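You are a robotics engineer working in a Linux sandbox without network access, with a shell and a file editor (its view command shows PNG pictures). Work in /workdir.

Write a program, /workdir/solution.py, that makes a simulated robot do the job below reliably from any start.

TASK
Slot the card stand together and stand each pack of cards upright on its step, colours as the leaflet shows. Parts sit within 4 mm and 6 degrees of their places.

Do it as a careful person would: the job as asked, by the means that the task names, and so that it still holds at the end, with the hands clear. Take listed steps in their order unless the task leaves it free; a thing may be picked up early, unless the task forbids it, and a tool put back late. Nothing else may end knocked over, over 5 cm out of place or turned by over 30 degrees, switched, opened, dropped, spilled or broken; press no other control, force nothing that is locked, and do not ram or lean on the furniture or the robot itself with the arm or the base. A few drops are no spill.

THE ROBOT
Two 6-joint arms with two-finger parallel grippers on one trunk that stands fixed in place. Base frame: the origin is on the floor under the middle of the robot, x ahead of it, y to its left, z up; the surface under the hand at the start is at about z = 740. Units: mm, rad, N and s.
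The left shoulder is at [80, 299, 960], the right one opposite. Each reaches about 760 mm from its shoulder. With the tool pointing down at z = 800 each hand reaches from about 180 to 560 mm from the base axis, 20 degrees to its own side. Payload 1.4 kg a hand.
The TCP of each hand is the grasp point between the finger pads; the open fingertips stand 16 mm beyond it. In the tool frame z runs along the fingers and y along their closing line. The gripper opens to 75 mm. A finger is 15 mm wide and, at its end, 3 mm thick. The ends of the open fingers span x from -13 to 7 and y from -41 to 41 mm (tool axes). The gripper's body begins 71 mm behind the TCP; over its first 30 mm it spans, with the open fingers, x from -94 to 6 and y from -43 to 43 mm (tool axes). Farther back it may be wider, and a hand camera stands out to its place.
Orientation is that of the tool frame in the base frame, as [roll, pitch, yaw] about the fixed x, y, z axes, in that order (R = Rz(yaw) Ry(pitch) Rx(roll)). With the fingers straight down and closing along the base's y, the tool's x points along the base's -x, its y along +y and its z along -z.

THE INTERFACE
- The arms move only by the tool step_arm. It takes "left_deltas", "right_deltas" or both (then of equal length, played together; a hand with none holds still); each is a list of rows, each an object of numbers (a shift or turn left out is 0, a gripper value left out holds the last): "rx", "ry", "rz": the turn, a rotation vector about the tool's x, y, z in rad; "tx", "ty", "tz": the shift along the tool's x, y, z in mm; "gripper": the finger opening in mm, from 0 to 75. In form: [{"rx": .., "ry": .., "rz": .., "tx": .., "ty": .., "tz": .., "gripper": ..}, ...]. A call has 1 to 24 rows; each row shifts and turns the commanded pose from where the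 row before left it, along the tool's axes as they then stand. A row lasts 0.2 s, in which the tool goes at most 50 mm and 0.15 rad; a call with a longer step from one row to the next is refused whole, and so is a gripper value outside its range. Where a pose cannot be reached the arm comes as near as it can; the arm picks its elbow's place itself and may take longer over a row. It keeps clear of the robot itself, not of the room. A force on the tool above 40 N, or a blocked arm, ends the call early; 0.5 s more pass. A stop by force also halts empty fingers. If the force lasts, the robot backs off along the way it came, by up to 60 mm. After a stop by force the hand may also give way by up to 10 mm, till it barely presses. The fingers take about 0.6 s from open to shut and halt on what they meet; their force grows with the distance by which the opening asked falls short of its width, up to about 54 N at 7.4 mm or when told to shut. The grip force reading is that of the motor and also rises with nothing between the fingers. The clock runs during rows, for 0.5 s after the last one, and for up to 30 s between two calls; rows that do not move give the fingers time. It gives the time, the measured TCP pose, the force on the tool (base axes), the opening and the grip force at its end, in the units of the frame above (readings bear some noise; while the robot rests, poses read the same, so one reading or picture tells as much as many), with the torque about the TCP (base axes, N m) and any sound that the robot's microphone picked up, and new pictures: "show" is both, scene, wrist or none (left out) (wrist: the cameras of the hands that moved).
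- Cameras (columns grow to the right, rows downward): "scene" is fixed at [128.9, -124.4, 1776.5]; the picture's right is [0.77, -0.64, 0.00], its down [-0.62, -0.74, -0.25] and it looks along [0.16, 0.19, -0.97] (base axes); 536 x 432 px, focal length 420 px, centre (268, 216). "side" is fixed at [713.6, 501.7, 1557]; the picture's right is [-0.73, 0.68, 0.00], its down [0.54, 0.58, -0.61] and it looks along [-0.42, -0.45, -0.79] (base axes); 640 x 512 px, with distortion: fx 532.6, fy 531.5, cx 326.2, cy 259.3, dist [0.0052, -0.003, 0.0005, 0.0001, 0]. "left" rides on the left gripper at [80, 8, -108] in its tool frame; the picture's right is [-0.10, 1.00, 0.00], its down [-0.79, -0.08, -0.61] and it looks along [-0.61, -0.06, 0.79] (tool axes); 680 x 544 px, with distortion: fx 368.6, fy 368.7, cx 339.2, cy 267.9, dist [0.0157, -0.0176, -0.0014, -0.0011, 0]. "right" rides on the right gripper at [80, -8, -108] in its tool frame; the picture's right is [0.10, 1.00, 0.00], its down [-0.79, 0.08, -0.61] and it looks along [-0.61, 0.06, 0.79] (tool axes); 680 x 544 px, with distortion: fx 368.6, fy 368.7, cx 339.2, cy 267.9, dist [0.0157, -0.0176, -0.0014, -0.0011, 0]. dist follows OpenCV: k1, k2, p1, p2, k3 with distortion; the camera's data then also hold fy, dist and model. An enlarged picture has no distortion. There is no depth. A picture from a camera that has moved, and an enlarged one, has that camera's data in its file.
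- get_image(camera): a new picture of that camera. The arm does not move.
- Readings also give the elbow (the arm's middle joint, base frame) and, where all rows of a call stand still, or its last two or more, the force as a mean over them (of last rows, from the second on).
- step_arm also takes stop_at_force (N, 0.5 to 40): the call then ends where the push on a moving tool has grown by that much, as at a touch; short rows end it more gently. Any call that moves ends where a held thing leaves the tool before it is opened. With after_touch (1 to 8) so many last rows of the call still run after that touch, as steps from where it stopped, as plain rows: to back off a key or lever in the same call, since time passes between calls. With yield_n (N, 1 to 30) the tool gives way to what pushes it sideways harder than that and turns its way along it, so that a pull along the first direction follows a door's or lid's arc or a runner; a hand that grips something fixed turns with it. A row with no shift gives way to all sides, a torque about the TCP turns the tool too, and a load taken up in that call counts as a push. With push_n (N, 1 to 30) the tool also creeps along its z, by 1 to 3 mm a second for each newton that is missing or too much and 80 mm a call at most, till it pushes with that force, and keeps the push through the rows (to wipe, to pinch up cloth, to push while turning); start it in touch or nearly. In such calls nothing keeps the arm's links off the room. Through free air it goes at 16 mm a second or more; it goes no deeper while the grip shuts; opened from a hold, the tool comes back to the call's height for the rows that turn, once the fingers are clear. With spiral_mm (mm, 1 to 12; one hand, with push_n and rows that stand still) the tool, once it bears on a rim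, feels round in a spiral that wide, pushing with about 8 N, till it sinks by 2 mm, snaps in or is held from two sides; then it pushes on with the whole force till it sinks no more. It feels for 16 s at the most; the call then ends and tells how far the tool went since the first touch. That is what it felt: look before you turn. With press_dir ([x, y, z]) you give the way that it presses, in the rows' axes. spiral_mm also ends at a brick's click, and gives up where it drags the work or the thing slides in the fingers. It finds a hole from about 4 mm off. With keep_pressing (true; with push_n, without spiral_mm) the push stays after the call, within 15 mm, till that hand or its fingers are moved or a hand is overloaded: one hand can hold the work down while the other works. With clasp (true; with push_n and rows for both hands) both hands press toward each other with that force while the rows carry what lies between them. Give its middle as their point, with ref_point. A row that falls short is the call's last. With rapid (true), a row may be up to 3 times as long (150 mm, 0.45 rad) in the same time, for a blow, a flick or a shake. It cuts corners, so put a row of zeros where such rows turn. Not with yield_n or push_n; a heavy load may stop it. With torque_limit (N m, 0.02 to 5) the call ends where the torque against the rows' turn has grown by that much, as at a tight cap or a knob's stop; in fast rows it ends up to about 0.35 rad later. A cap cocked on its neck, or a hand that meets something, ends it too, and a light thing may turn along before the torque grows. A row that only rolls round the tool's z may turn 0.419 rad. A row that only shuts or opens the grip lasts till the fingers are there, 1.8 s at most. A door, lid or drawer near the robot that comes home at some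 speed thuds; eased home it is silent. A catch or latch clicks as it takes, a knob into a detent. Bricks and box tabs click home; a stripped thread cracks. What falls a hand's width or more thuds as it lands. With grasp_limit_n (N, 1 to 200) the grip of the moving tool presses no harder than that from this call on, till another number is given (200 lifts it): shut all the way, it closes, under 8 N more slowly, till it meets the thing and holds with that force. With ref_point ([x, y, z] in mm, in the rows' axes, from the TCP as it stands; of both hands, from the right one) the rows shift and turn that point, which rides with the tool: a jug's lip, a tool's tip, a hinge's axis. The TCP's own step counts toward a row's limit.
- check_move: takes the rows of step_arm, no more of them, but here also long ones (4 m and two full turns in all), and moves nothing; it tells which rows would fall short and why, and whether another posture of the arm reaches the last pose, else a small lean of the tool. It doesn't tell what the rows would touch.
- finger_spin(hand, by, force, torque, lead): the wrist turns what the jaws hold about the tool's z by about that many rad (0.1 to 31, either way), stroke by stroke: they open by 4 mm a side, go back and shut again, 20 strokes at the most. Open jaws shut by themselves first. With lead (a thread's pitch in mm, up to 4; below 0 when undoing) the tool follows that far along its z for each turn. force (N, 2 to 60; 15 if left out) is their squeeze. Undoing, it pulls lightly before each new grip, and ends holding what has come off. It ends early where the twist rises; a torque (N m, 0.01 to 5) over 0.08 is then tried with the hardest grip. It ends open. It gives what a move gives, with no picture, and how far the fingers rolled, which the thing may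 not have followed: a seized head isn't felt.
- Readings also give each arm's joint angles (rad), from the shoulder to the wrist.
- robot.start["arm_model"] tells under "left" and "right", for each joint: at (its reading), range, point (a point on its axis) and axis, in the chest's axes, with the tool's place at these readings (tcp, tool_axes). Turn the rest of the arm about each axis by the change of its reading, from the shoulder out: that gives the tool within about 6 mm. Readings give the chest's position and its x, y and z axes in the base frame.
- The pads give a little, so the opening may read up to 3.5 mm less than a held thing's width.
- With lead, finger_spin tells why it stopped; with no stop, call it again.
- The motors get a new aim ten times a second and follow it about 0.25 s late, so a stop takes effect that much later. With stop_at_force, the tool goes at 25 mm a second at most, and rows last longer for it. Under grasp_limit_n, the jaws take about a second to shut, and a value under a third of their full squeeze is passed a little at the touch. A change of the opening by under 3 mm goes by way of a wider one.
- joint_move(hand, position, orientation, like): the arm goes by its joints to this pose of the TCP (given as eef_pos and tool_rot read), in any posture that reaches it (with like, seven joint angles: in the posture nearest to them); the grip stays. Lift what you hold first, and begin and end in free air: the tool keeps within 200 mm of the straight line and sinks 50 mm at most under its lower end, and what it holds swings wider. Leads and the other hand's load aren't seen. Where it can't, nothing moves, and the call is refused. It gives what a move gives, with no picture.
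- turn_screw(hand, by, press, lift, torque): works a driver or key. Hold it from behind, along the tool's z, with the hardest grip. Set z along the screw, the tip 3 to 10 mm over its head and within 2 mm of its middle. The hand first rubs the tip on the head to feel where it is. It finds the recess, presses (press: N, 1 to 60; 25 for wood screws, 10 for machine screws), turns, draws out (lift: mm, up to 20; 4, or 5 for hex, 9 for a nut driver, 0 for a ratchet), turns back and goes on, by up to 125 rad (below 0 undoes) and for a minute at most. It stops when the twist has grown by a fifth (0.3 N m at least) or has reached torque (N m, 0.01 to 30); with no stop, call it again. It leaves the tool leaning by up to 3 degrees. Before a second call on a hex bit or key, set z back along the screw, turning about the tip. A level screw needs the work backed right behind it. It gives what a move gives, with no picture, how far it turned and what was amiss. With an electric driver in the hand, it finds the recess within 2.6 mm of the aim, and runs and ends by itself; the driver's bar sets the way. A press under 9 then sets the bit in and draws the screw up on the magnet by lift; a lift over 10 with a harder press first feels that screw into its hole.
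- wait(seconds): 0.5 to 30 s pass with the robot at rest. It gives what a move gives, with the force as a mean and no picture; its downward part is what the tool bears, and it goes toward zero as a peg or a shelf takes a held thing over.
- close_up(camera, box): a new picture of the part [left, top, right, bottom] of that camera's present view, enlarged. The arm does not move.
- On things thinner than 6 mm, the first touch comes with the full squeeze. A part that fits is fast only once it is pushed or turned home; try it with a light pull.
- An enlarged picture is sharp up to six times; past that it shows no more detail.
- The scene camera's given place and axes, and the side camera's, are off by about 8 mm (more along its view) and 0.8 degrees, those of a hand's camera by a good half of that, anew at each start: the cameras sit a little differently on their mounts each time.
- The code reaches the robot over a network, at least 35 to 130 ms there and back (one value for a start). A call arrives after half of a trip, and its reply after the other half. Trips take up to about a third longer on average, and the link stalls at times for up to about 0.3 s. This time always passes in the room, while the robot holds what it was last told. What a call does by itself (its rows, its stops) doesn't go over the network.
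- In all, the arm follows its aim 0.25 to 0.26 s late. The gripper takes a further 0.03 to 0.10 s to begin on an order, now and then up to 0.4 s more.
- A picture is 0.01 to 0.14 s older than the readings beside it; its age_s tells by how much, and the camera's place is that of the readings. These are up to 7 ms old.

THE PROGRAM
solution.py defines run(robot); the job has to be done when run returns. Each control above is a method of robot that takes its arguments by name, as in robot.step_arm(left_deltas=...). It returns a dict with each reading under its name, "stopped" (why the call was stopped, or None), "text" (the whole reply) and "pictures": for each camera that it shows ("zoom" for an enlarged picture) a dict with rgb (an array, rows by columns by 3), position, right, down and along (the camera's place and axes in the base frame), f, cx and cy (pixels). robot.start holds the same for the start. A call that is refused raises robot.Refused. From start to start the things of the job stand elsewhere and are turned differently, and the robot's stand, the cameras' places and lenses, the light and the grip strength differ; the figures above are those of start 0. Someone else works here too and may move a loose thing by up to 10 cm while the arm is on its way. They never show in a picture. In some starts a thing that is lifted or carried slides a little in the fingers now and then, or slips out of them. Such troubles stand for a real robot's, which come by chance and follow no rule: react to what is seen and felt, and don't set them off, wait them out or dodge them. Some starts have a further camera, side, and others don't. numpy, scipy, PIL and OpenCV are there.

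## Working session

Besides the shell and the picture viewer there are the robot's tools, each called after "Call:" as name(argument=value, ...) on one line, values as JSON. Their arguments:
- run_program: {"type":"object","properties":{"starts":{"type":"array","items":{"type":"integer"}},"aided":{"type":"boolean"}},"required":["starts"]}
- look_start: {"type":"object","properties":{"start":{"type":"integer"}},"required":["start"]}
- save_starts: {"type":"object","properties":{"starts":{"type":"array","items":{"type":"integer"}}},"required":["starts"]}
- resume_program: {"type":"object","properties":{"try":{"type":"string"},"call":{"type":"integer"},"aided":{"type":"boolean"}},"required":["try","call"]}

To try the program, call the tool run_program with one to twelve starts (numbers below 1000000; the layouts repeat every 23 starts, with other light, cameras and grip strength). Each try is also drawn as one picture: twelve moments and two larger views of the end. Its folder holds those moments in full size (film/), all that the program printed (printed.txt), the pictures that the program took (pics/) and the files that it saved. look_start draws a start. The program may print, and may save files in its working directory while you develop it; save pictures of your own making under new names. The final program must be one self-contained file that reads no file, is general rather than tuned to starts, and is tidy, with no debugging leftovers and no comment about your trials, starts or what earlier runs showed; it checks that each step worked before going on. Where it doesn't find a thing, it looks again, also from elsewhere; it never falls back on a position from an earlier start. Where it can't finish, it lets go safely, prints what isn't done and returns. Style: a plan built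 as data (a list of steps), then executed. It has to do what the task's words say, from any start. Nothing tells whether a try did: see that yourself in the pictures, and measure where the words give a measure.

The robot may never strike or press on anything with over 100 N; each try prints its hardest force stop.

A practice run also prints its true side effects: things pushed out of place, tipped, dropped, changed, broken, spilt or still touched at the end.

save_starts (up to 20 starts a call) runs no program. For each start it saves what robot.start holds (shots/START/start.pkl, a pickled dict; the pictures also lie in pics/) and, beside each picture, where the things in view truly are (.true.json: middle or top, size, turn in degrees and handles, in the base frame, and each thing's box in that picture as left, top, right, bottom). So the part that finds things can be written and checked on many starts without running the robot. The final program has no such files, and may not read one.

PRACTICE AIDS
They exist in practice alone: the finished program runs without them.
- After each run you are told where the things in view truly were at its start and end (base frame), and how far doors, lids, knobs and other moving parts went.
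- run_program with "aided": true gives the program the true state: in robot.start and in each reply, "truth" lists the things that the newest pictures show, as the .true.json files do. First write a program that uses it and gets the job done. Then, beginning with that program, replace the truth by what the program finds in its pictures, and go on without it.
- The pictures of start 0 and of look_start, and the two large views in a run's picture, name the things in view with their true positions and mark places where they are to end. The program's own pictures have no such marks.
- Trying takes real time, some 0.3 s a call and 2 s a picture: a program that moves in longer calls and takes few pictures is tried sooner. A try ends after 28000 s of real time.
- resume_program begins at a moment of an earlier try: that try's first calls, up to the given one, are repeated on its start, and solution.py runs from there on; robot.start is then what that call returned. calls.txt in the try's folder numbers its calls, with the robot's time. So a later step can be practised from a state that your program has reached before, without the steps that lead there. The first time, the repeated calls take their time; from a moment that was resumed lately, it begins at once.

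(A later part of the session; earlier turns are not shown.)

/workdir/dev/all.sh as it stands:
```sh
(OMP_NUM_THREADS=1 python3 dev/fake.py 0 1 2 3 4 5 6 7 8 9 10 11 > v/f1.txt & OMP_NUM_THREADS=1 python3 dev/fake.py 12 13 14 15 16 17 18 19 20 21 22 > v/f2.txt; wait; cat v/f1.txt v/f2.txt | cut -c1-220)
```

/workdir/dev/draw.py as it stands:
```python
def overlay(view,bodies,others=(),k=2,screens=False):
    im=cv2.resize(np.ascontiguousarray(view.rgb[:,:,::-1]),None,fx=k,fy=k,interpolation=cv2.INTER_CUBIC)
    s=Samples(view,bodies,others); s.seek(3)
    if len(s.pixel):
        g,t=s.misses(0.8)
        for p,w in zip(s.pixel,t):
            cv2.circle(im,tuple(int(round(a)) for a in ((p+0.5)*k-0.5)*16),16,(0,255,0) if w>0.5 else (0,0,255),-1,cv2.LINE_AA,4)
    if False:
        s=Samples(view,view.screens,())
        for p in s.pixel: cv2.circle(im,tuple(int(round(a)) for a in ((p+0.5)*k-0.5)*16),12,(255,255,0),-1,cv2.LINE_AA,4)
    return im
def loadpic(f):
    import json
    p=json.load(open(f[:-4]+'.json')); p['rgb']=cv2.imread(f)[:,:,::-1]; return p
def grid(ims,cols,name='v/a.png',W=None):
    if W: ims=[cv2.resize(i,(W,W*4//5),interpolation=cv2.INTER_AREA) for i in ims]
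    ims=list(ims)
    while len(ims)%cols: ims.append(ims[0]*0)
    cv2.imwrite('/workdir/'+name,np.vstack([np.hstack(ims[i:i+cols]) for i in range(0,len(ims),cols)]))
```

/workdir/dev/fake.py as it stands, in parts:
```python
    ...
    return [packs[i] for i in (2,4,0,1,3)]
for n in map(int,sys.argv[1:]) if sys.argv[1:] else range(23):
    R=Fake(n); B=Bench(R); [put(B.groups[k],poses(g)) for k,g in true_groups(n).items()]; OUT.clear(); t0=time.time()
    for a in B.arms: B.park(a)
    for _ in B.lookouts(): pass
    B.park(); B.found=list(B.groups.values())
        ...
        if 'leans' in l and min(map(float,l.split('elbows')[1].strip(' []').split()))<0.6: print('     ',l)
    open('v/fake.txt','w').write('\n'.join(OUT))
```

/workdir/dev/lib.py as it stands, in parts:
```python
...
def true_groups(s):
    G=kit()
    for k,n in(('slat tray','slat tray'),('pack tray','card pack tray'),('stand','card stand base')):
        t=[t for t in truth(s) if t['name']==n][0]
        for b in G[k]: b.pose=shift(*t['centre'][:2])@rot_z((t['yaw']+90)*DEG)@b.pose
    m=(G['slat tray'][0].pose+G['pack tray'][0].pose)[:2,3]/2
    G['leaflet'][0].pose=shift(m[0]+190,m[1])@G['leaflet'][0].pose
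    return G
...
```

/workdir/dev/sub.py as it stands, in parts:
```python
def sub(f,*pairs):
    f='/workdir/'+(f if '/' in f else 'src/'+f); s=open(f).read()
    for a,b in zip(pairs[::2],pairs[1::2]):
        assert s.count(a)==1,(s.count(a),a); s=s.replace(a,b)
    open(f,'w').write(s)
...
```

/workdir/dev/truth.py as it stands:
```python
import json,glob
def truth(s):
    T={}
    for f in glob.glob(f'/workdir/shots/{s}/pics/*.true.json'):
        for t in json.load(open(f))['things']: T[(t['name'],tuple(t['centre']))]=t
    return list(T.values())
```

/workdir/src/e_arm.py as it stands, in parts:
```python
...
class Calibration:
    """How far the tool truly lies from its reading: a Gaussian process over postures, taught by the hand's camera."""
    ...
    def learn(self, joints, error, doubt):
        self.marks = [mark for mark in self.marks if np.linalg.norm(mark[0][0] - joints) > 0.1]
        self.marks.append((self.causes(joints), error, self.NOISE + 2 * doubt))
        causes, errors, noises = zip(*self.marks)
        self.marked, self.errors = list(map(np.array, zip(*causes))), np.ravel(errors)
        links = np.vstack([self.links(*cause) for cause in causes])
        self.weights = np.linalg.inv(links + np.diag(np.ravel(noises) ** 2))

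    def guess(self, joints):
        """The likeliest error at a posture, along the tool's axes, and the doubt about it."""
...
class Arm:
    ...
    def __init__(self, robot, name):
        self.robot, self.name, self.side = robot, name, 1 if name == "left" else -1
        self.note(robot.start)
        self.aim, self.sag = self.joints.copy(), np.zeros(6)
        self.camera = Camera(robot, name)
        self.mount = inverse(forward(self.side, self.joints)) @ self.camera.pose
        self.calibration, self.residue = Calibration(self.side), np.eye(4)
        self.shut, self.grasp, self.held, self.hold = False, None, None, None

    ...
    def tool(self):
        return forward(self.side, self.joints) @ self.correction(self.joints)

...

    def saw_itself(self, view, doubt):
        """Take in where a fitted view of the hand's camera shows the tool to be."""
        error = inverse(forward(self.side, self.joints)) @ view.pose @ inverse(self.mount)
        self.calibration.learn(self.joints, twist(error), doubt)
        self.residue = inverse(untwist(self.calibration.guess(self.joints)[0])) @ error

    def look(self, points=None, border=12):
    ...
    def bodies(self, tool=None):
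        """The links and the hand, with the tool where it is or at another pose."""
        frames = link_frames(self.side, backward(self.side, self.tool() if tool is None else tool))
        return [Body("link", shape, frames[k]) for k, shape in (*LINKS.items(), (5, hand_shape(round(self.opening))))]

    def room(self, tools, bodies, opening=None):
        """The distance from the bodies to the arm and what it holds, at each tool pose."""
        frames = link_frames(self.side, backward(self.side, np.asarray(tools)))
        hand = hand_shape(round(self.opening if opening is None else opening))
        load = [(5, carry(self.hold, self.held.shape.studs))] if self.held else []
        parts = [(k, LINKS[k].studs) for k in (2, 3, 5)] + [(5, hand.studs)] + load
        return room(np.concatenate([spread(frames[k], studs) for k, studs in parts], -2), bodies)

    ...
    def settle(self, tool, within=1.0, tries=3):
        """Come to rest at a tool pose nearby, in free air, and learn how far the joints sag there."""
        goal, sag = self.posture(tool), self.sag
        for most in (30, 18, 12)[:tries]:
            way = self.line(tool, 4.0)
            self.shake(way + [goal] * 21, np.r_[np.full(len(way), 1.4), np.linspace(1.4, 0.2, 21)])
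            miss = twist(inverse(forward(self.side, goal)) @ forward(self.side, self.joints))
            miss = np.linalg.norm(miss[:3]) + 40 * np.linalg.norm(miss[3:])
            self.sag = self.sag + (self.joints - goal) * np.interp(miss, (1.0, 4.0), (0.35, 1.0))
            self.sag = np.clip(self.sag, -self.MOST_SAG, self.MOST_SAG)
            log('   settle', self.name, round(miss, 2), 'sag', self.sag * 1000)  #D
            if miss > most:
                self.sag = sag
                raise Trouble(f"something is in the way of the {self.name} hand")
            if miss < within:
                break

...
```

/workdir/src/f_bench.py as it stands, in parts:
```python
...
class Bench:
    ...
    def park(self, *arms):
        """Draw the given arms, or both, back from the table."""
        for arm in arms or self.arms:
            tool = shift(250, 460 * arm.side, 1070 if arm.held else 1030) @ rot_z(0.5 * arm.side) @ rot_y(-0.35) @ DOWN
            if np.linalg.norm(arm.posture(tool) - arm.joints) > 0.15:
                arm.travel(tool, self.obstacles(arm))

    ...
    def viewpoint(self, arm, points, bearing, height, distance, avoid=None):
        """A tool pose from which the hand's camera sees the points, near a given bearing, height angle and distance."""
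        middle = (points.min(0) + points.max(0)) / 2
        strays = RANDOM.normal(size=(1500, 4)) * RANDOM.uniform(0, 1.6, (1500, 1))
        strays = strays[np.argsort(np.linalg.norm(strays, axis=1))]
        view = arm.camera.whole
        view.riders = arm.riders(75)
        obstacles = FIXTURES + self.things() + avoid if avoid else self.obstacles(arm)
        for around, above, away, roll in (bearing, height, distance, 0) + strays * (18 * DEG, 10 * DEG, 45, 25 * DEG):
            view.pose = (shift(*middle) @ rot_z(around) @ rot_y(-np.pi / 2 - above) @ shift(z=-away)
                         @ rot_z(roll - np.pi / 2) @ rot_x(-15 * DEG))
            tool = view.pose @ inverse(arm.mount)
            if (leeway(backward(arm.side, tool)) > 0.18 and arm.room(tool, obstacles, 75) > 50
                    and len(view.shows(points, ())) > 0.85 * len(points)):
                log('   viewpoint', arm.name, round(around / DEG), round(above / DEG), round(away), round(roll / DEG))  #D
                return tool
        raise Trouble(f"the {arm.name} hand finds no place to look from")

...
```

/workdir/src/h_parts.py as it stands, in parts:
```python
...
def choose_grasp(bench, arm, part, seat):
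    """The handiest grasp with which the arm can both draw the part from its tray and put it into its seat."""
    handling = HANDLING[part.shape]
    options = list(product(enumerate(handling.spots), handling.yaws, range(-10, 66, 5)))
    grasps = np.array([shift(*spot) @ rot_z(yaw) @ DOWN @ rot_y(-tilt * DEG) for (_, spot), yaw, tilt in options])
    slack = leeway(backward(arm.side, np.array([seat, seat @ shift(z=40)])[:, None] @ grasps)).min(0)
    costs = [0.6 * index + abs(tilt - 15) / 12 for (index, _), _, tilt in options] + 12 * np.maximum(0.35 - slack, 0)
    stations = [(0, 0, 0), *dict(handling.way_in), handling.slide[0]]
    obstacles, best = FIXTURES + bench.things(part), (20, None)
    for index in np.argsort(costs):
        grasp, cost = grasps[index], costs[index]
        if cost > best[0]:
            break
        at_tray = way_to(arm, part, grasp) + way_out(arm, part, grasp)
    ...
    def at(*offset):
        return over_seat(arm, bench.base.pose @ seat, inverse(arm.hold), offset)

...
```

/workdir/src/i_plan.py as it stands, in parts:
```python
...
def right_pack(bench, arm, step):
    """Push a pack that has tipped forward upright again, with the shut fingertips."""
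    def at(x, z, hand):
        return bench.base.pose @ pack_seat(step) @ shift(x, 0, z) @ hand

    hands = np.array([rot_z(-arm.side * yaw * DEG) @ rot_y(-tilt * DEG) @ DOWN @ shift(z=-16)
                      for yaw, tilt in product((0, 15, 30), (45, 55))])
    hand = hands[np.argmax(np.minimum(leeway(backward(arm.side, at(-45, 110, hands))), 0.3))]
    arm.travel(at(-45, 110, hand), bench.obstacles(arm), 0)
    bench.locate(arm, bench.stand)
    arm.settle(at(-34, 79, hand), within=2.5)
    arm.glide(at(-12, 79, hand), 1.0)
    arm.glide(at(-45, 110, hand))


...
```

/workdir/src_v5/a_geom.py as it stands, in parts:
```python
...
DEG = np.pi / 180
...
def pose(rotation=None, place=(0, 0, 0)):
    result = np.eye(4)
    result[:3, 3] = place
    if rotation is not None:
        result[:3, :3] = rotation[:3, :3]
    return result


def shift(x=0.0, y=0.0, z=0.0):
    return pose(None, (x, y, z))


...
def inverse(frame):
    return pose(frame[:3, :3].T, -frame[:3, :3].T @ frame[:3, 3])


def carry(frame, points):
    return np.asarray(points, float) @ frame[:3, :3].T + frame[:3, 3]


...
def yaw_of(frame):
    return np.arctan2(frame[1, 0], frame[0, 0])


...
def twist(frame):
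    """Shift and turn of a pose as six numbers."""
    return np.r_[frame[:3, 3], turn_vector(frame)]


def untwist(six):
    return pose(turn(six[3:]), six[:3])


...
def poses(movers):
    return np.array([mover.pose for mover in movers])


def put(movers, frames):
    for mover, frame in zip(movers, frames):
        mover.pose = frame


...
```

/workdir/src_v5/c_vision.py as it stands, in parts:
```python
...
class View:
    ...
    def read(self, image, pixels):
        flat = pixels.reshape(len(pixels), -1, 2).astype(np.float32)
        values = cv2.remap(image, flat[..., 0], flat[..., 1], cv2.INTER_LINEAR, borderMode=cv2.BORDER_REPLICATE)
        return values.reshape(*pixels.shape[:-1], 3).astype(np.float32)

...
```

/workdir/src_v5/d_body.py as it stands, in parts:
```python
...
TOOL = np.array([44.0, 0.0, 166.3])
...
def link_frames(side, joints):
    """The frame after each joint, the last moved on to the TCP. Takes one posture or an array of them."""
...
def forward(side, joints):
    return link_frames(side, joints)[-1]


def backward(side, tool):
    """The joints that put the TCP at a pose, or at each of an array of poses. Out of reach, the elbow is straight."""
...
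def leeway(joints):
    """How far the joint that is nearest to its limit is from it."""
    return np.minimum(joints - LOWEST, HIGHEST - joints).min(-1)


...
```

```bash
cd /workdir && grep -n -E "STEP|TROUBLE|grasp|rooms|leans" runs/034_start4/log.txt | tail -40 | cut -c1-220; cat dev/lib.py; cat dev/build.py
```

```text
1:[0 0s 0s] STEP find the things and read the leaflet
31:[35 42s 39s] STEP sort the parts
33:[36 42s 40s] STEP set out the base
85:[81 169s 102s] STEP slot in cheek 1
86:[81 169s 102s]   grasp ((0, (26, 0, 104)), 0, 15) slack 0.46 reach 0.47 cost 0.0 free 12
120:[113 243s 153s] STEP slot in cheek 2
121:[113 243s 153s]   grasp ((0, (26, 0, 104)), 0, 15) slack 0.37 reach 0.40 cost 0.0 free 12
147:[138 299s 193s] TROUBLE the cheek slipped out of the fingers
161:[148 322s 206s] STEP slot in slat 1
162:[148 322s 206s]   grasp ((0, (0, 0, 52)), -1.5707963267948966, 15) slack 0.63 reach 0.45 cost 0.6 free 7.2
188:[174 380s 240s] TROUBLE the slat slipped out of the fingers
227:[210 465s 289s] STEP slot in slat 2
228:[210 465s 290s]   grasp ((0, (0, 0, 52)), -1.5707963267948966, 15) slack 0.48 reach 0.36 cost 0.8 free 5.5
254:[236 523s 324s] TROUBLE the slat slipped out of the fingers
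304:[278 623s 391s] STEP slot in slat 3
305:[278 623s 392s]   grasp ((0, (0, 0, 52)), -1.5707963267948966, 20) slack 0.42 reach 0.30 cost 1.2 free 5.5
338:[312 695s 439s] STEP slot in slat 4
339:[312 695s 439s]   grasp ((0, (0, 0, 52)), -1.5707963267948966, 25) slack 0.36 reach 0.19 cost 1.8 free 3.9
374:[343 768s 487s] TROUBLE the slat slipped out of the fingers
382:[349 784s 495s] TROUBLE the slat has slipped out and is neither in its holder nor in its seat
389:[352 792s 499s] TROUBLE the slat has slipped out and is neither in its holder nor in its seat
396:[355 801s 504s] TROUBLE the slat has slipped out and is neither in its holder nor in its seat
403:[358 809s 507s] TROUBLE the slat has slipped out and is neither in its holder nor in its seat
446:[394 898s 563s] STEP slot in slat 5
447:[394 898s 563s]   grasp ((0, (0, 0, 52)), -1.5707963267948966, 35) slack 0.39 reach 0.10 cost 3.1 free 2.0
448:[394 898s 563s]   leans [0.  0.  0.  0.  0.  1.5] elbows [0.78 0.86 0.99 0.96 0.92 0.64 1.23 0.86 0.99 1.12 1.17]
481:[428 970s 609s] STEP slot in slat 6
482:[428 970s 610s]   grasp ((0, (0, 0, 52)), -1.5707963267948966, 45) slack 0.40 reach 0.21 cost 5.1 free 4.0
483:[428 970s 610s]   leans [6.  4.5 2.  2.5 3.  8. ] elbows [0.65 0.63 0.63 0.64 0.63 0.64 1.23 0.84 0.98 1.11 1.17]
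509:[454 1026s 645s] TROUBLE the slat slipped out of the fingers
523:[463 1047s 656s] STEP stand its pack on step 1
524:[463 1047s 656s]   grasp ((0, (0, 0, 75)), 1.5707963267948966, 15) slack 0.38 reach 0.17 cost 1.3 free 1.9
560:[498 1130s 714s] STEP stand its pack on step 2
561:[498 1130s 719s] TROUBLE the right hand has no grasp for the pack
562:[498 1130s 724s] TROUBLE the right hand has no grasp for the pack
563:[498 1130s 729s] TROUBLE the right hand has no grasp for the pack
564:[498 1130s 734s] TROUBLE the right hand has no grasp for the pack
565:[498 1130s 739s] TROUBLE the right hand has no grasp for the pack
566:[498 1130s 744s] TROUBLE the right hand has no grasp for the pack
569:[500 1169s 755s] NOT DONE the right hand has no grasp for the pack
import glob,pickle,sys,time
for f in sorted(glob.glob('/workdir/src/*.py'))+['/workdir/dev/draw.py','/workdir/dev/truth.py']: exec(compile(open(f).read(),f,'exec'))
np.set_printoptions(precision=2,suppress=True,linewidth=170)
def start(s): return pickle.load(open(f'/workdir/shots/{s}/start.pkl','rb'))
def tool(d,h): return pose(Rotation.from_euler('xyz',d[h+'_tool_rot']).as_matrix(),d[h+'_eef_pos'])
def wire(v,bodies,k=1,im=None,col=(0,255,255)):
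    if im is None: im=cv2.resize(np.ascontiguousarray(v.rgb[:,:,::-1]),None,fx=k,fy=k,interpolation=cv2.INTER_CUBIC)
    for b in bodies:
        for p in b.shape.prisms:
            for e in p.edges():
                P=carry(b.pose,e[:2])
                if carry(inverse(v.pose),P)[:,2].min()<5: continue
                a,c=((v.project(P)+.5)*k-.5)*16
                cv2.line(im,tuple(int(x) for x in a),tuple(int(x) for x in c),col,1,cv2.LINE_AA,4)
    return im
def true_groups(s):
    G=kit()
    for k,n in(('slat tray','slat tray'),('pack tray','card pack tray'),('stand','card stand base')):
        t=[t for t in truth(s) if t['name']==n][0]
        for b in G[k]: b.pose=shift(*t['centre'][:2])@rot_z((t['yaw']+90)*DEG)@b.pose
    m=(G['slat tray'][0].pose+G['pack tray'][0].pose)[:2,3]/2
    G['leaflet'][0].pose=shift(m[0]+190,m[1])@G['leaflet'][0].pose
    return G
def explain(bench,arm,part,seat):
    h=HANDLING[part.shape]; obstacles=FIXTURES+bench.things(part)
    print('part',part.pose[:3,3],round(yaw_of(part.pose)/DEG),'seat',seat[:3,3])
    way_in=np.array([seat]+[seat@shift(*o) for o,_ in h.way_in])
    for yaw in h.yaws:
      for tilt in range(0,66,10):
        g=shift(*h.spots[0])@rot_z(yaw)@DOWN@rot_y(-tilt*DEG)
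        q=[arm.posture(f@g) for f in way_in[:2]]; q=min(q,key=leeway)
        if leeway(q)<-0.3: continue
        wo=way_at_tray(arm,part,g); qo=min([arm.posture(t) for t in wo],key=leeway)
        fr=arm.room(wo,obstacles,h.opening); k=fr.argmin(); who=min(obstacles,key=lambda b:arm.room(wo[k],[b],h.opening)).name
        print(round(yaw,1),tilt,'seat %.2f'%leeway(q),q,'tray %.2f'%leeway(qo),qo,'free',fr.round(),who,arm.room(way_in@g,obstacles,loosened(part)).round())
# build.py [final | extra files...]
import sys,glob,re
src=''.join(open(f).read() for f in sorted(glob.glob('/workdir/src/*.py')))
if sys.argv[1:]==['final']:
    src=''.join(l for l in src.splitlines(True) if not l.rstrip().endswith('#D'))
else:
    src+=open('/workdir/dev/draw.py').read()+open('/workdir/dev/dbg.py').read()+''.join(open(f).read() for f in sys.argv[1:])
    src+='''
_run = run
def run(robot):
    try: _run(Spy(robot))
    except Exception: log(traceback.format_exc()); raise
'''
compile(src,'solution.py','exec')
open('/workdir/solution.py','w').write(src); print(len(src.splitlines()),'lines')
```

```bash
cd /workdir && sed -n 28,86p runs/034_start4/log.txt | grep -E "located|base" | cut -c1-200 | head -20; grep -n "hold moved" runs/034_start4/log.txt | tail -2; cat src/g_base.py
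```

```text
[34 37s 38s]    located right moved [-0.9  -5.58  0.02  0.65  0.3  -0.04] prior [7.86 6.3  5.01 1.09 1.25 1.11] [0.92]
[36 42s 40s] STEP set out the base
[36 42s 40s]   base plan 16.813653518165534 [ 31.53 -67.7    5.54] from [ 464.17  -22.15 -110.03] goal [437.66 -14.38   0.  ]
[38 47s 43s]    located left moved [ 3.38  2.77  0.67 -0.61 -0.68 -0.11] prior [7.37 8.19 6.39 1.61 1.48 1.2 ] [0.93]
[42 61s 48s]    located left moved [-0.65 -0.46  1.02  0.07 -0.13  0.17] prior [4.32 4.35 3.36 0.76 0.68 0.82] [0.95]
[42 61s 48s]   base aim [-0.03 -0.68  1.35  0.12  0.04  0.06]
[44 65s 51s]    located left moved [ 0.26  0.07 -0.13  0.01  0.07 -0.02] prior [3.66 3.64 2.82 0.63 0.57 0.71] [0.94]
[44 65s 51s]   base dip [-0.08  0.83  1.2   0.11  0.01 -0.14]
[45 67s 52s]   base grip 36.3
[46 73s 55s] TRUE move card stand base [435.  -9. 749. 161.] [434.  -9. 760. 160.]
[48 78s 58s] TRUE move card stand base [434.  -9. 760. 160.] [ 413.  -21.  767. -104.]
[49 84s 60s] TRUE move card stand base [ 413.  -21.  767. -104.] [ 413.  -16.  757. -103.]
[50 89s 63s] TRUE move card stand base [ 413.  -16.  757. -103.] [ 409.  -11.  754. -104.]
[51 93s 65s] TRUE move card stand base [ 409.  -11.  754. -104.] [ 409.  -12.  750. -104.]
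[57 103s 71s]    located left moved [ 1.15 -0.97  0.94 -0.33  0.59  0.16] prior [7.46 6.27 6.31 1.31 1.41 1.02] [0.92]
[57 103s 71s]   base now [437.38 -23.98 758.5 ] -13.75375509227135 wanted [437.66 -23.38 758.5 ] -13.753339223242058
[57 103s 71s]   base plan 1.2667997308688643 [ 31.53 -67.7    5.54] from [437.38 -23.98 -13.75] goal [437.6  -14.26   0.  ]
[61 116s 76s]    located right moved [-1.46 -0.01  0.73  0.48 -0.03 -0.19] prior [7.1  6.59 5.25 1.33 1.33 1.05] [0.94]
[65 130s 82s]    located right moved [ 1.31  0.89  0.7   0.06 -0.45 -0.03] prior [4.22 4.14 3.16 0.73 0.7  0.77] [0.95]
[65 130s 82s]   base aim [ 0.46  1.19  1.45  0.02 -0.53 -0.23]
549:[487 1109s 698s]    hold moved [-0.12 -0.08 -0.13  0.19  0.62  0.  ] base [438.77 -17.19] -0.06
554:[491 1120s 707s]    hold moved [ 0.59 -0.21  0.51 -0.21 -0.72  0.05] base [439.93 -17.81] -0.08


# ---------------------------------------------------------------- setting out the base

def between(start, end, mm, degrees):
    """Level poses from one to another, in steps of at most so many mm and degrees; poses as (x, y, yaw)."""
    count = int(max(np.hypot(*(end - start)[:2]) / mm, abs(end[2] - start[2]) / (degrees * DEG))) + 1
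    return np.linspace(start, end, count + 1)[1:]


def base_pose(spot):
    return shift(spot[0], spot[1], TABLE + BASE_TOP) @ rot_z(spot[2])


def standing(body):
    """The pose of a body when it stands on the table right below where it is."""
    return shift(*body.pose[:2, 3], TABLE - body.shape.low[2]) @ rot_z(yaw_of(body.pose))


def put_down(arm, frame):
    """Lower the held body to a pose on the table close by, let go and rise."""
    body = arm.held
    arm.settle(frame @ shift(z=8) @ inverse(arm.hold), within=4.0, tries=2)
    arm.press(frame @ shift(z=-2) @ inverse(arm.hold), WEIGHTS[body.shape])
    arm.let_go(42)
    body.pose = standing(body)
    arm.glide(shift(z=55) @ arm.tool())


def base_spots(bench):
    """Places where the base has room to turn, and the one where both hands reach it best."""
    trays = [bench.groups[name][0] for name in ("slat tray", "pack tray")]
    middle = np.mean([tray.pose[:2, 3] for tray in trays], 0)
    rows = [grid_places(x, middle[1] + np.arange(-90, 91, 3.0)) for x in (max(middle[0] - 95, 360), middle[0])]
    hubs = [row[room(row[:, None] + (0, 0, TABLE + 10), trays, 200.0).argmax()] for row in rows]
    rooms = room(spread(np.array(list(map(base_pose, rows[0]))), BASE.studs), bench.things(bench.base))
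    return hubs, rows[0][np.argmin(np.abs(rows[0][:, 1] + 15) - 10 * np.minimum(rooms, 35))]


def plan_base_move(bench, hubs, goal):
    """The arm and grasp that bring the base nearest to its goal in one go, and the base's way."""
    start = np.r_[bench.base.pose[:2, 3], yaw_of(bench.base.pose)]
    holds = [(37, 20, 0), (37, 5, 1), (37, 35, 1), (-46, 12, 6)]
    options = []
    for hub, yaw in product(hubs, (start[2], start[2] - 2 * np.pi * np.sign(start[2]))):
        stops = [np.r_[start[:2], yaw], *([np.r_[hub[:2], yaw], hub] if abs(yaw) > 15 * DEG else []), goal]
        way = np.concatenate([stops[:1]] + [between(a, b, 15, 7) for a, b in zip(stops, stops[1:])])
        frames = np.array(list(map(base_pose, way)))
        left = np.hypot(*(way - goal)[:, :2].T) / 15 + np.abs(way[:, 2]) / (7 * DEG)
        left += 8 * (left > 0.5) + 0.1 * np.arange(len(way))
        for arm, side, flip, (x, tilt, cost) in product(bench.arms, (-1, 1), (0, np.pi), holds):
            grasp = shift(x, 67.7 * side, -9.5) @ rot_z(flip) @ DOWN @ rot_y(-tilt * DEG) @ shift(z=-16)
            tools = np.r_[[frames[0] @ shift(z=70)], frames] @ grasp
            slack = np.minimum.accumulate(leeway(backward(arm.side, tools)))[1:]
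            costs = (left + cost + 6 * np.maximum(0.4 - slack, 0))[slack > 0.14]
            if len(costs) > 2:
                options.append((costs, arm, grasp, frames))
    best = (np.inf,)
    for costs, arm, grasp, frames in sorted(options, key=lambda option: option[0].min()):
        if costs.min() < best[0]:
            rooms = arm.room(frames[:len(costs)] @ grasp, FIXTURES[1:] + bench.things(bench.base), 42)
            rooms = np.minimum.accumulate(rooms)
            costs = (costs + np.maximum(40 - rooms, 0) / 6)[rooms > 15]
            if len(costs) > 2 and costs[-1] < best[0]:
                best = (costs[-1], arm, grasp, frames[:len(costs)])
    if len(best) == 1:
        raise Trouble("no hand can take hold of the base")
    log('  base plan', best[0], best[2][:3, 3], 'from', start / (1, 1, DEG), 'goal', goal)  #D
    return best[1:]


def take_base(bench, arm, grasp):
    """Pinch the base's margin, with one fingertip in a long slot."""
    base = bench.base
    bench.park(bench.other(arm))
    arm.travel(base.pose @ shift(z=60) @ grasp, bench.obstacles(arm), 42)
    bench.locate(arm, bench.stand)
    for _ in range(8):
        arm.settle(base.pose @ shift(z=15) @ grasp, within=2.0)
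        bench.locate(arm, bench.stand)
        miss = twist(inverse(base.pose @ shift(z=15) @ grasp) @ arm.tool())
        log('  base aim', miss / SIX)  #D
        if abs(miss[1] - 16 * miss[3]) < 0.9 and np.linalg.norm(miss[:3]) < 4 and np.linalg.norm(miss[3:]) < 2 * DEG:
            arm.glide(base.pose @ shift(z=-2) @ grasp, 1.0)
            bench.locate(arm, bench.stand)
            log('  base dip', twist(inverse(base.pose) @ arm.tool() @ inverse(grasp)) / SIX)  #D
            if (arm.tool() @ inverse(grasp))[2, 3] < base.pose[2, 3] + 4:
                arm.grip(0)
                log('  base grip', arm.opening)  #D
                if 31 < arm.opening < 39:
                    return arm.take(base)
                arm.grip(42)
    raise Trouble("the fingers did not get hold of the base")


def set_out_base(bench):
    """Lay the base between the trays with its front to the robot, where both hands can work on it."""
    base = bench.base
    for _ in range(6):
        hubs, goal = base_spots(bench)
        if np.hypot(*(base.pose[:2, 3] - goal[:2])) < 18 and abs(yaw_of(base.pose)) < 7 * DEG:
            return
        arm, grasp, way = plan_base_move(bench, hubs, goal)
        take_base(bench, arm, grasp)
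        arm.settle(shift(z=12) @ arm.tool(), within=4.0, tries=2)
        arm.run([arm.posture(frame @ shift(z=12) @ inverse(arm.hold)) for frame in way[1:]])
        put_down(arm, way[-1])
        bench.locate(arm, bench.stand, slid=4.0)
        log('  base now', base.pose[:3, 3], yaw_of(base.pose) / DEG, 'wanted', way[-1][:3, 3], yaw_of(way[-1]) / DEG)  #D
    raise Trouble("the base does not lie where the hands can work on it")
```

```bash
cd /workdir && nproc && python3 - <<'E'
exec(open('dev/lib.py').read())
for n in range(23):
    G=true_groups(n)
    print(n,[(k[:4],G[k][0].pose[:2,3].round(),round(yaw_of(G[k][0].pose)/DEG), G[k][-1].pose[:2,3].round()) for k in ('slat tray','pack tray')])
for n in (4,27,1,24,3,26):
    G=true_groups(n)
    print(n,[(k[:4],G[k][0].pose[:2,3].round(),round(yaw_of(G[k][0].pose)/DEG), G[k][-1].pose[:2,3].round()) for k in ('slat tray','pack tray')])
E
```

```text
2
0 [('slat', array([402., 358.]), 0, array([502., 328.])), ('pack', array([ 400., -187.]), -1, array([ 499., -153.]))]
1 [('slat', array([500., 305.]), 0, array([600., 275.])), ('pack', array([ 513., -234.]), 12, array([ 601., -178.]))]
2 [('slat', array([444., 313.]), 0, array([544., 283.])), ('pack', array([ 470., -209.]), 12, array([ 558., -153.]))]
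3 [('slat', array([500., 265.]), 5, array([602., 244.])), ('pack', array([ 514., -277.]), 4, array([ 609., -234.]))]
4 [('slat', array([495., 256.]), 7, array([598., 238.])), ('pack', array([ 511., -275.]), -5, array([ 612., -247.]))]
5 [('slat', array([442., 377.]), -23, array([522., 310.])), ('pack', array([ 461., -179.]), -3, array([ 561., -148.]))]
6 [('slat', array([443., 266.]), -11, array([535., 217.])), ('pack', array([ 450., -265.]), 0, array([ 548., -229.]))]
7 [('slat', array([449., 149.]), 4, array([551., 126.])), ('pack', array([ 451., -380.]), -3, array([ 551., -349.]))]
8 [('slat', array([496., 269.]), -5, array([593., 230.])), ('pack', array([ 500., -265.]), 0, array([ 598., -229.]))]
9 [('slat', array([498., 261.]), -3, array([596., 226.])), ('pack', array([ 504., -259.]), -1, array([ 603., -225.]))]
10 [('slat', array([494., 160.]), 5, array([596., 139.])), ('pack', array([ 510., -375.]), -2, array([ 609., -342.]))]
11 [('slat', array([400., 305.]), 0, array([500., 275.])), ('pack', array([ 391., -240.]), 9, array([ 482., -189.]))]
12 [('slat', array([450., 253.]), -2, array([549., 219.])), ('pack', array([ 471., -281.]), 10, array([ 561., -228.]))]
13 [('slat', array([500., 166.]), 0, array([600., 136.])), ('pack', array([ 501., -389.]), 5, array([ 595., -344.]))]
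14 [('slat', array([443., 303.]), -1, array([542., 271.])), ('pack', array([ 457., -234.]), 0, array([ 555., -198.]))]
15 [('slat', array([491., 169.]), -2, array([590., 135.])), ('pack', array([ 493., -365.]), 0, array([ 591., -329.]))]
16 [('slat', array([450., 314.]), -16, array([538., 257.])), ('pack', array([ 462., -229.]), 3, array([ 558., -188.]))]
17 [('slat', array([503., 275.]), -2, array([602., 241.])), ('pack', array([ 512., -273.]), -4, array([ 612., -244.]))]
18 [('slat', array([447., 212.]), -3, array([545., 177.])), ('pack', array([ 461., -314.]), -4, array([ 561., -285.]))]
19 [('slat', array([500., 305.]), 0, array([600., 275.])), ('pack', array([ 505., -238.]), 17, array([ 588., -175.]))]
20 [('slat', array([450., 255.]), 0, array([550., 225.])), ('pack', array([ 446., -266.]), 1, array([ 543., -228.]))]
21 [('slat', array([393., 350.]), -3, array([491., 315.])), ('pack', array([ 394., -177.]), 5, array([ 488., -132.]))]
22 [('slat', array([448., 267.]), -4, array([546., 230.])), ('pack', array([ 452., -288.]), 8, array([ 544., -239.]))]
4 [('slat', array([495., 256.]), 7, array([598., 238.])), ('pack', array([ 511., -275.]), -5, array([ 612., -247.]))]
27 [('slat', array([495., 256.]), 7, array([598., 238.])), ('pack', array([ 511., -275.]), -5, array([ 612., -247.]))]
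1 [('slat', array([500., 305.]), 0, array([600., 275.])), ('pack', array([ 513., -234.]), 12, array([ 601., -178.]))]
24 [('slat', array([500., 305.]), 0, array([600., 275.])), ('pack', array([ 513., -234.]), 12, array([ 601., -178.]))]
3 [('slat', array([500., 265.]), 5, array([602., 244.])), ('pack', array([ 514., -277.]), 4, array([ 609., -234.]))]
26 [('slat', array([500., 265.]), 5, array([602., 244.])), ('pack', array([ 514., -277.]), 4, array([ 609., -234.]))]
```

```bash
cd /workdir && cp -r src src_v6 && python3 - <<'E'
s=open('dev/fake.py').read()
s=s.replace("for n in map(int,sys.argv[1:])","""import os
SH=shift(*eval(os.environ.get('SH','0,0'))); FAR=shift(float(os.environ.get('FAR',0)))
def _guess(s,j):
    F=forward(s.side,j); return twist(inverse(F)@SH@F),np.ones(6)*.01
Calibration.guess=_guess
for n in map(int,sys.argv[1:])""")
s=s.replace("[put(B.groups[k],poses(g))","[put(B.groups[k],SH@FAR@poses(g))")
open('dev/fake.py','w').write(s)
E
(SH=28,-13 python3 dev/fake.py 4 & SH=0,0 python3 dev/fake.py 4; wait); sed -n 1,60p src/a_geom.py
```

```text
  FAIL stand its pack on step 2 the right hand has no grasp for the pack ['install', 'fetch', 'choose_grasp']
4 17s rows 2906 basemoves 2 0/15 0/15 0/15 0/15 0/15 0/25 0/35 0/45 0/15 min slack/reach/free [0.32, 0.08, 1.9] cost 4.1 maxchecks 108
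4 18s rows 3859 basemoves 1 0/15 0/15 0/15 0/15 0/15 0/20 0/30 0/40 0/15 0/20 0/30 0/40 0/45 min slack/reach/free [0.36, 0.08, 0.9] cost 5.5 maxchecks 104
"""Slot the card stand together and stand each pack of cards on its step.

Things are found by fitting the edges of their shapes to the pictures. One hand carries a part while the other hand's
camera watches it go in. The plan is a list of steps (see make_plan); each step checks its result and is tried again
after a trouble.
"""
from collections import namedtuple
from functools import lru_cache, partial
from itertools import product

import cv2
import numpy as np
from scipy.optimize import linear_sum_assignment
from scipy.sparse.csgraph import dijkstra
from scipy.spatial.transform import Rotation

DEG = np.pi / 180
RANDOM = np.random.default_rng(0)


# ---------------------------------------------------------------- poses

def turn(vector):
    return cv2.Rodrigues(np.asarray(vector, float))[0]


def turn_vector(matrix):
    return Rotation.from_matrix(matrix[:3, :3]).as_rotvec()


def pose(rotation=None, place=(0, 0, 0)):
    result = np.eye(4)
    result[:3, 3] = place
    if rotation is not None:
        result[:3, :3] = rotation[:3, :3]
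    return result


def shift(x=0.0, y=0.0, z=0.0):
    return pose(None, (x, y, z))


def rot_x(angle):
    return pose(turn((angle, 0, 0)))


def rot_y(angle):
    return pose(turn((0, angle, 0)))


def rot_z(angle):
    return pose(turn((0, 0, angle)))


def inverse(frame):
    return pose(frame[:3, :3].T, -frame[:3, :3].T @ frame[:3, 3])


def carry(frame, points):
    return np.asarray(points, float) @ frame[:3, :3].T + frame[:3, 3]
```

```bash
cd /workdir && grep -n "backward(" src/*.py | cut -c1-170 && python3 - <<'E'
exec(open('dev/sub.py').read())
sub('e_arm.py',
"""        self.calibration, self.residue = Calibration(self.side), np.eye(4)
""","""        self.calibration, self.residue, self.drift = Calibration(self.side), np.eye(4), np.eye(4)
""",
"""    def saw_itself(self, view, doubt):""",
"""    def rough_postures(self, tools):
        \"\"\"A quick estimate of the posture for a tool pose, or for each of an array of them.\"\"\"
        return backward(self.side, self.drift @ tools)

    def slack(self, tools):
        return leeway(self.rough_postures(tools))

    def links(self, tools):
        \"\"\"The links' frames for a tool pose, or for an array of them.\"\"\"
        frames = link_frames(self.side, self.rough_postures(tools))
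        return [frame + tools - frames[-1] for frame in frames]

    def saw_itself(self, view, doubt):""",
"""        error = inverse(forward(self.side, self.joints)) @ view.pose @ inverse(self.mount)
        self.calibration.learn(self.joints, twist(error), doubt)
        self.residue = inverse(untwist(self.calibration.guess(self.joints)[0])) @ error
""","""        reading, seen = forward(self.side, self.joints), view.pose @ inverse(self.mount)
        self.calibration.learn(self.joints, twist(inverse(reading) @ seen), doubt)
        self.residue = inverse(reading @ untwist(self.calibration.guess(self.joints)[0])) @ seen
        self.drift = shift(*carry(reading, -TOOL) - carry(seen, -TOOL))
""",
"""        frames = link_frames(self.side, backward(self.side, self.tool() if tool is None else tool))
""","""        frames = self.links(self.tool() if tool is None else tool)
""",
"""        frames = link_frames(self.side, backward(self.side, np.asarray(tools)))
""","""        frames = self.links(np.asarray(tools))
""",
"for most in (30, 18, 12)[:tries]:","for most in (30, 19, 15)[:tries]:")
sub('f_bench.py',"""            if (leeway(backward(arm.side, tool)) > 0.18 and arm.room(tool, obstacles, 75) > 50
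""","""            if (arm.slack(tool) > 0.18 and arm.room(tool, obstacles, 75) > 50
""")
sub('g_base.py',"np.minimum.accumulate(leeway(backward(arm.side, tools)))[1:]","np.minimum.accumulate(arm.slack(tools))[1:]")
sub('h_parts.py',"leeway(backward(arm.side, np.array([seat, seat @ shift(z=40)])[:, None] @ grasps)).min(0)","arm.slack(np.array([seat, seat @ shift(z=40)])[:, None] @ grasps).min(0)")
sub('i_plan.py',"leeway(backward(arm.side, at(-45, 110, hands)))","arm.slack(at(-45, 110, hands))")
s=open('dev/fake.py').read()
s=s.replace("    for a in B.arms: B.park(a)\n    for _ in B.lookouts","    for a in B.arms: a.drift=inverse(SH); B.park(a)\n    for _ in B.lookouts")
s=s.replace("    open('v/fake.txt'","        if 'rooms' in l: print('     ',l)\n    open('v/fake.txt'")
open('dev/fake.py','w').write(s)
E
grep -n "links" src/*.py | cut -c1-140; (SH=28,-13 python3 dev/fake.py 4 & SH=-25,10 FAR=12 python3 dev/fake.py 4; wait)
```

```text
src/d_body.py:45:def backward(side, tool):
src/e_arm.py:114:        self.joints = backward(self.side, pose(axes, reply[self.name + "_eef_pos"]))
src/e_arm.py:125:        joints = backward(self.side, tool)
src/e_arm.py:127:            joints = backward(self.side, tool @ inverse(self.correction(joints)))
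src/e_arm.py:148:        frames = link_frames(self.side, backward(self.side, self.tool() if tool is None else tool))
src/e_arm.py:153:        frames = link_frames(self.side, backward(self.side, np.asarray(tools)))
src/e_arm.py:226:        return [backward(self.side, start @ untwist(way * k / count)) for k in range(1, count + 1)]
src/e_arm.py:259:        stops = np.r_[backward(self.side, np.concatenate(backed)),
src/f_bench.py:135:            if (leeway(backward(arm.side, tool)) > 0.18 and arm.room(tool, obstacles, 75) > 50
src/g_base.py:54:            slack = np.minimum.accumulate(leeway(backward(arm.side, tools)))[1:]
src/h_parts.py:53:    postures = backward(arm.side, tools @ inverse(arm.correction(arm.posture(tools[0]))))
src/h_parts.py:79:    slack = leeway(backward(arm.side, np.array([seat, seat @ shift(z=40)])[:, None] @ grasps)).min(0)
src/i_plan.py:81:    hand = hands[np.argmax(np.minimum(leeway(backward(arm.side, at(-45, 110, hands))), 0.3))]
src/e_arm.py:69:    def links(self, joints, steady, local):
src/e_arm.py:80:        links = np.vstack([self.links(*cause) for cause in causes])
src/e_arm.py:81:        self.weights = np.linalg.inv(links + np.diag(np.ravel(noises) ** 2))
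src/e_arm.py:89:        links = self.links(*here)
src/e_arm.py:90:        gain = links @ self.weights
src/e_arm.py:91:        return gain @ self.errors, np.sqrt(variance - np.sum(gain * links, 1))
src/e_arm.py:137:    def links(self, tools):
src/e_arm.py:138:        """The links' frames for a tool pose, or for an array of them."""
src/e_arm.py:160:        """The links and the hand, with the tool where it is or at another pose."""
src/e_arm.py:161:        frames = self.links(self.tool() if tool is None else tool)
src/e_arm.py:166:        frames = self.links(np.asarray(tools))
4 21s rows 3886 basemoves 1 0/15 0/15 0/15 0/15 0/15 0/20 0/30 0/40 0/15 0/20 0/30 0/40 0/45 min slack/reach/free [0.37, 0.08, 0.9] cost 5.5 maxchecks 99
        rooms pack [33.2 26.3  0.9  8.7 16.5 60. ] [ 1.7 60.  45.5 28.1]
4 23s rows 3884 basemoves 1 0/15 0/15 0/15 0/15 0/15 0/25 0/30 0/40 0/15 1/10 0/30 0/40 0/50 min slack/reach/free [0.21, 0.07, 1.1] cost 9.8 maxchecks 95
        leans [14.5 13.   8.   9.5 10.5 16.5] elbows [0.68 0.64 0.53 0.65 0.67 0.67 1.23 0.93 0.9  1.06]
        rooms pack [32.9 25.   1.1  4.4 14.4 60. ] [ 2.1 60.  45.7 28.4]
```

```bash
cd /workdir && sed -n 60,225p src/a_geom.py
```

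```text
    return np.asarray(points, float) @ frame[:3, :3].T + frame[:3, 3]


def spread(frames, points):
    """The points carried by each of an array of frames."""
    return points @ np.swapaxes(frames[..., :3, :3], -1, -2) + frames[..., None, :3, 3]


def yaw_of(frame):
    return np.arctan2(frame[1, 0], frame[0, 0])


def wrap(angle):
    return (angle + np.pi) % (2 * np.pi) - np.pi


def unit(vectors):
    return vectors / np.maximum(np.linalg.norm(vectors, axis=-1, keepdims=True), 1e-9)


def twist(frame):
    """Shift and turn of a pose as six numbers."""
    return np.r_[frame[:3, 3], turn_vector(frame)]


def untwist(six):
    return pose(turn(six[3:]), six[:3])


# ---------------------------------------------------------------- solids

class Prism:
    """An outline, with holes, drawn out along one axis. The outline uses the other two axes in their order."""

    def __init__(self, axis, low, high, outline, *holes):
        self.axis, self.flat = axis, [k for k in range(3) if k != axis]
        self.loops = [np.array(loop, float) for loop in (outline, *holes)]
        self.low = self.lift(self.loops[0].min(0)[None], low)[0]
        self.high = self.lift(self.loops[0].max(0)[None], high)[0]
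        self.cell = max(0.25, np.ptp(self.loops[0], axis=0).max() / 700)
        cells = [np.round((loop - self.low[self.flat]) / self.cell * 16).astype(np.int32) for loop in self.loops]
        mask = np.zeros(cells[0].max(0)[::-1] // 16 + 2, np.uint8)
        cv2.fillPoly(mask, cells, 1, shift=4)
        self.solid = cv2.erode(mask, np.ones((3, 3), np.uint8)).astype(bool)
        self.gaps = (cv2.distanceTransform(1 - mask, cv2.DIST_L2, 3) * self.cell).astype(np.float16)

    def lift(self, points, level):
        result = np.full((len(points), 3), float(level))
        result[:, self.flat] = points
        return result

    def cells(self, points):
        cell = np.round((points - self.low)[..., self.flat] / self.cell).astype(int)
        return cell[..., 1], cell[..., 0]

    def edges(self):
        """Start, end and the two face normals of every sharp edge."""
        found = []
        ends = (self.low[self.axis], self.high[self.axis])
        for index, loop in enumerate(self.loops):
            after = np.roll(loop, -1, 0)
            sense = np.sign(np.sum(loop[:, 0] * after[:, 1] - loop[:, 1] * after[:, 0])) * (-1 if index else 1)
            side = self.lift(unit(after - loop)[:, ::-1] * (sense, -sense), 0)
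            for level, way in zip(ends, (-1, 1)):
                found.append(np.stack([self.lift(loop, level), self.lift(after, level),
                                       self.lift(loop * 0, way), side], 1))
            before = np.roll(side, 1, 0)
            sharp = np.sum(side * before, 1) < 0.75
            found.append(np.stack([self.lift(loop, ends[0]), self.lift(loop, ends[1]), before, side], 1)[sharp])
        return np.concatenate(found)

    def hides(self, eye, points):
        """Which of the points' lines of sight pass through the prism."""
        ray = eye - points
        ray[np.abs(ray) < 1e-9] = 1e-9
        first, second = (self.low + 0.05 - points) / ray, (self.high - 0.05 - points) / ray
        enter = np.maximum(np.minimum(first, second).max(1), 0)
        leave = np.minimum(np.maximum(first, second).min(1), 1)
        hidden = leave > enter
        if hidden.any():
            share = enter[hidden, None] + (leave - enter)[hidden, None] * np.linspace(0, 1, 9)
            spots = points[hidden, None] + share[..., None] * ray[hidden, None]
            hidden[hidden] = self.solid[self.cells(spots)].any(1)
        return hidden

    def distance(self, points):
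        nearest = np.clip(points, self.low, self.high)
        return np.hypot(np.linalg.norm(points - nearest, axis=-1), self.gaps[self.cells(nearest)])


def rectangle(u0, u1, v0, v1):
    return [(u0, v0), (u1, v0), (u1, v1), (u0, v1)]


def box(x0, x1, y0, y1, z0, z1):
    return Prism(2, z0, z1, rectangle(x0, x1, y0, y1))


def corner(u, v, radius, quarter):
    """A rounded corner about (u, v); quarter 0 faces +u +v and the others follow anticlockwise."""
    angles = (quarter + np.linspace(0, 1, 5)) * np.pi / 2
    return list(zip(u + radius * np.cos(angles), v + radius * np.sin(angles)))


class Shape:
    """A rigid thing made of prisms. Its edges are sought in pictures; its studs stand for it in tests for room.

    An edge whose second face normal is zero is a light line printed on the first face.
    """

    def __init__(self, *prisms, edges=None):
        self.prisms = prisms
        outline = np.concatenate([prism.edges() for prism in prisms])
        self.edges = outline if edges is None else edges
        self.low = np.min([prism.low for prism in prisms], 0)
        self.high = np.max([prism.high for prism in prisms], 0)
        studs = np.concatenate([np.linspace(a, b, int(np.linalg.norm(b - a) / 18) + 2) for a, b in outline[:, :2]])
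        self.studs = studs[np.unique(np.floor(studs / 8), axis=0, return_index=True)[1]]


class Body:
    """A shape at a pose."""

    def __init__(self, name, shape, frame=None):
        self.name, self.shape = name, shape
        self.pose = np.eye(4) if frame is None else frame

    def middle(self):
        return self.pose @ shift(*(self.shape.low + self.shape.high) / 2)

    def studs(self):
        return carry(self.pose, self.shape.studs)

    def hides(self, eye, points):
        back = inverse(self.pose)
        eye, points = carry(back, eye), carry(back, points)
        return np.any([prism.hides(eye, points) for prism in self.shape.prisms], 0)


def poses(movers):
    return np.array([mover.pose for mover in movers])


def put(movers, frames):
    for mover, frame in zip(movers, frames):
        mover.pose = frame


def studs_of(bodies):
    return np.concatenate([body.studs() for body in bodies])


def room(points, bodies, most=60.0):
    """The least distance from each set of points to the bodies, up to a limit."""
    flat = points.reshape(-1, 3)
    least = np.full(len(flat), most)
    squares = np.einsum("ij,ij->i", flat, flat)
    for body in bodies:
        middle, radius = body.middle()[:3, 3], np.linalg.norm(body.shape.high - body.shape.low) / 2 + most
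        near = np.flatnonzero(squares - 2 * flat @ middle < radius ** 2 - middle @ middle)
        local = carry(inverse(body.pose), flat[near])
        keep = np.all((local > body.shape.low - most) & (local < body.shape.high + most), 1)
        near, local = near[keep], local[keep]
        for prism in body.shape.prisms if len(near) else ():
            least[near] = np.minimum(least[near], prism.distance(local))
    return least.reshape(points.shape[:-1]).min(-1)
```

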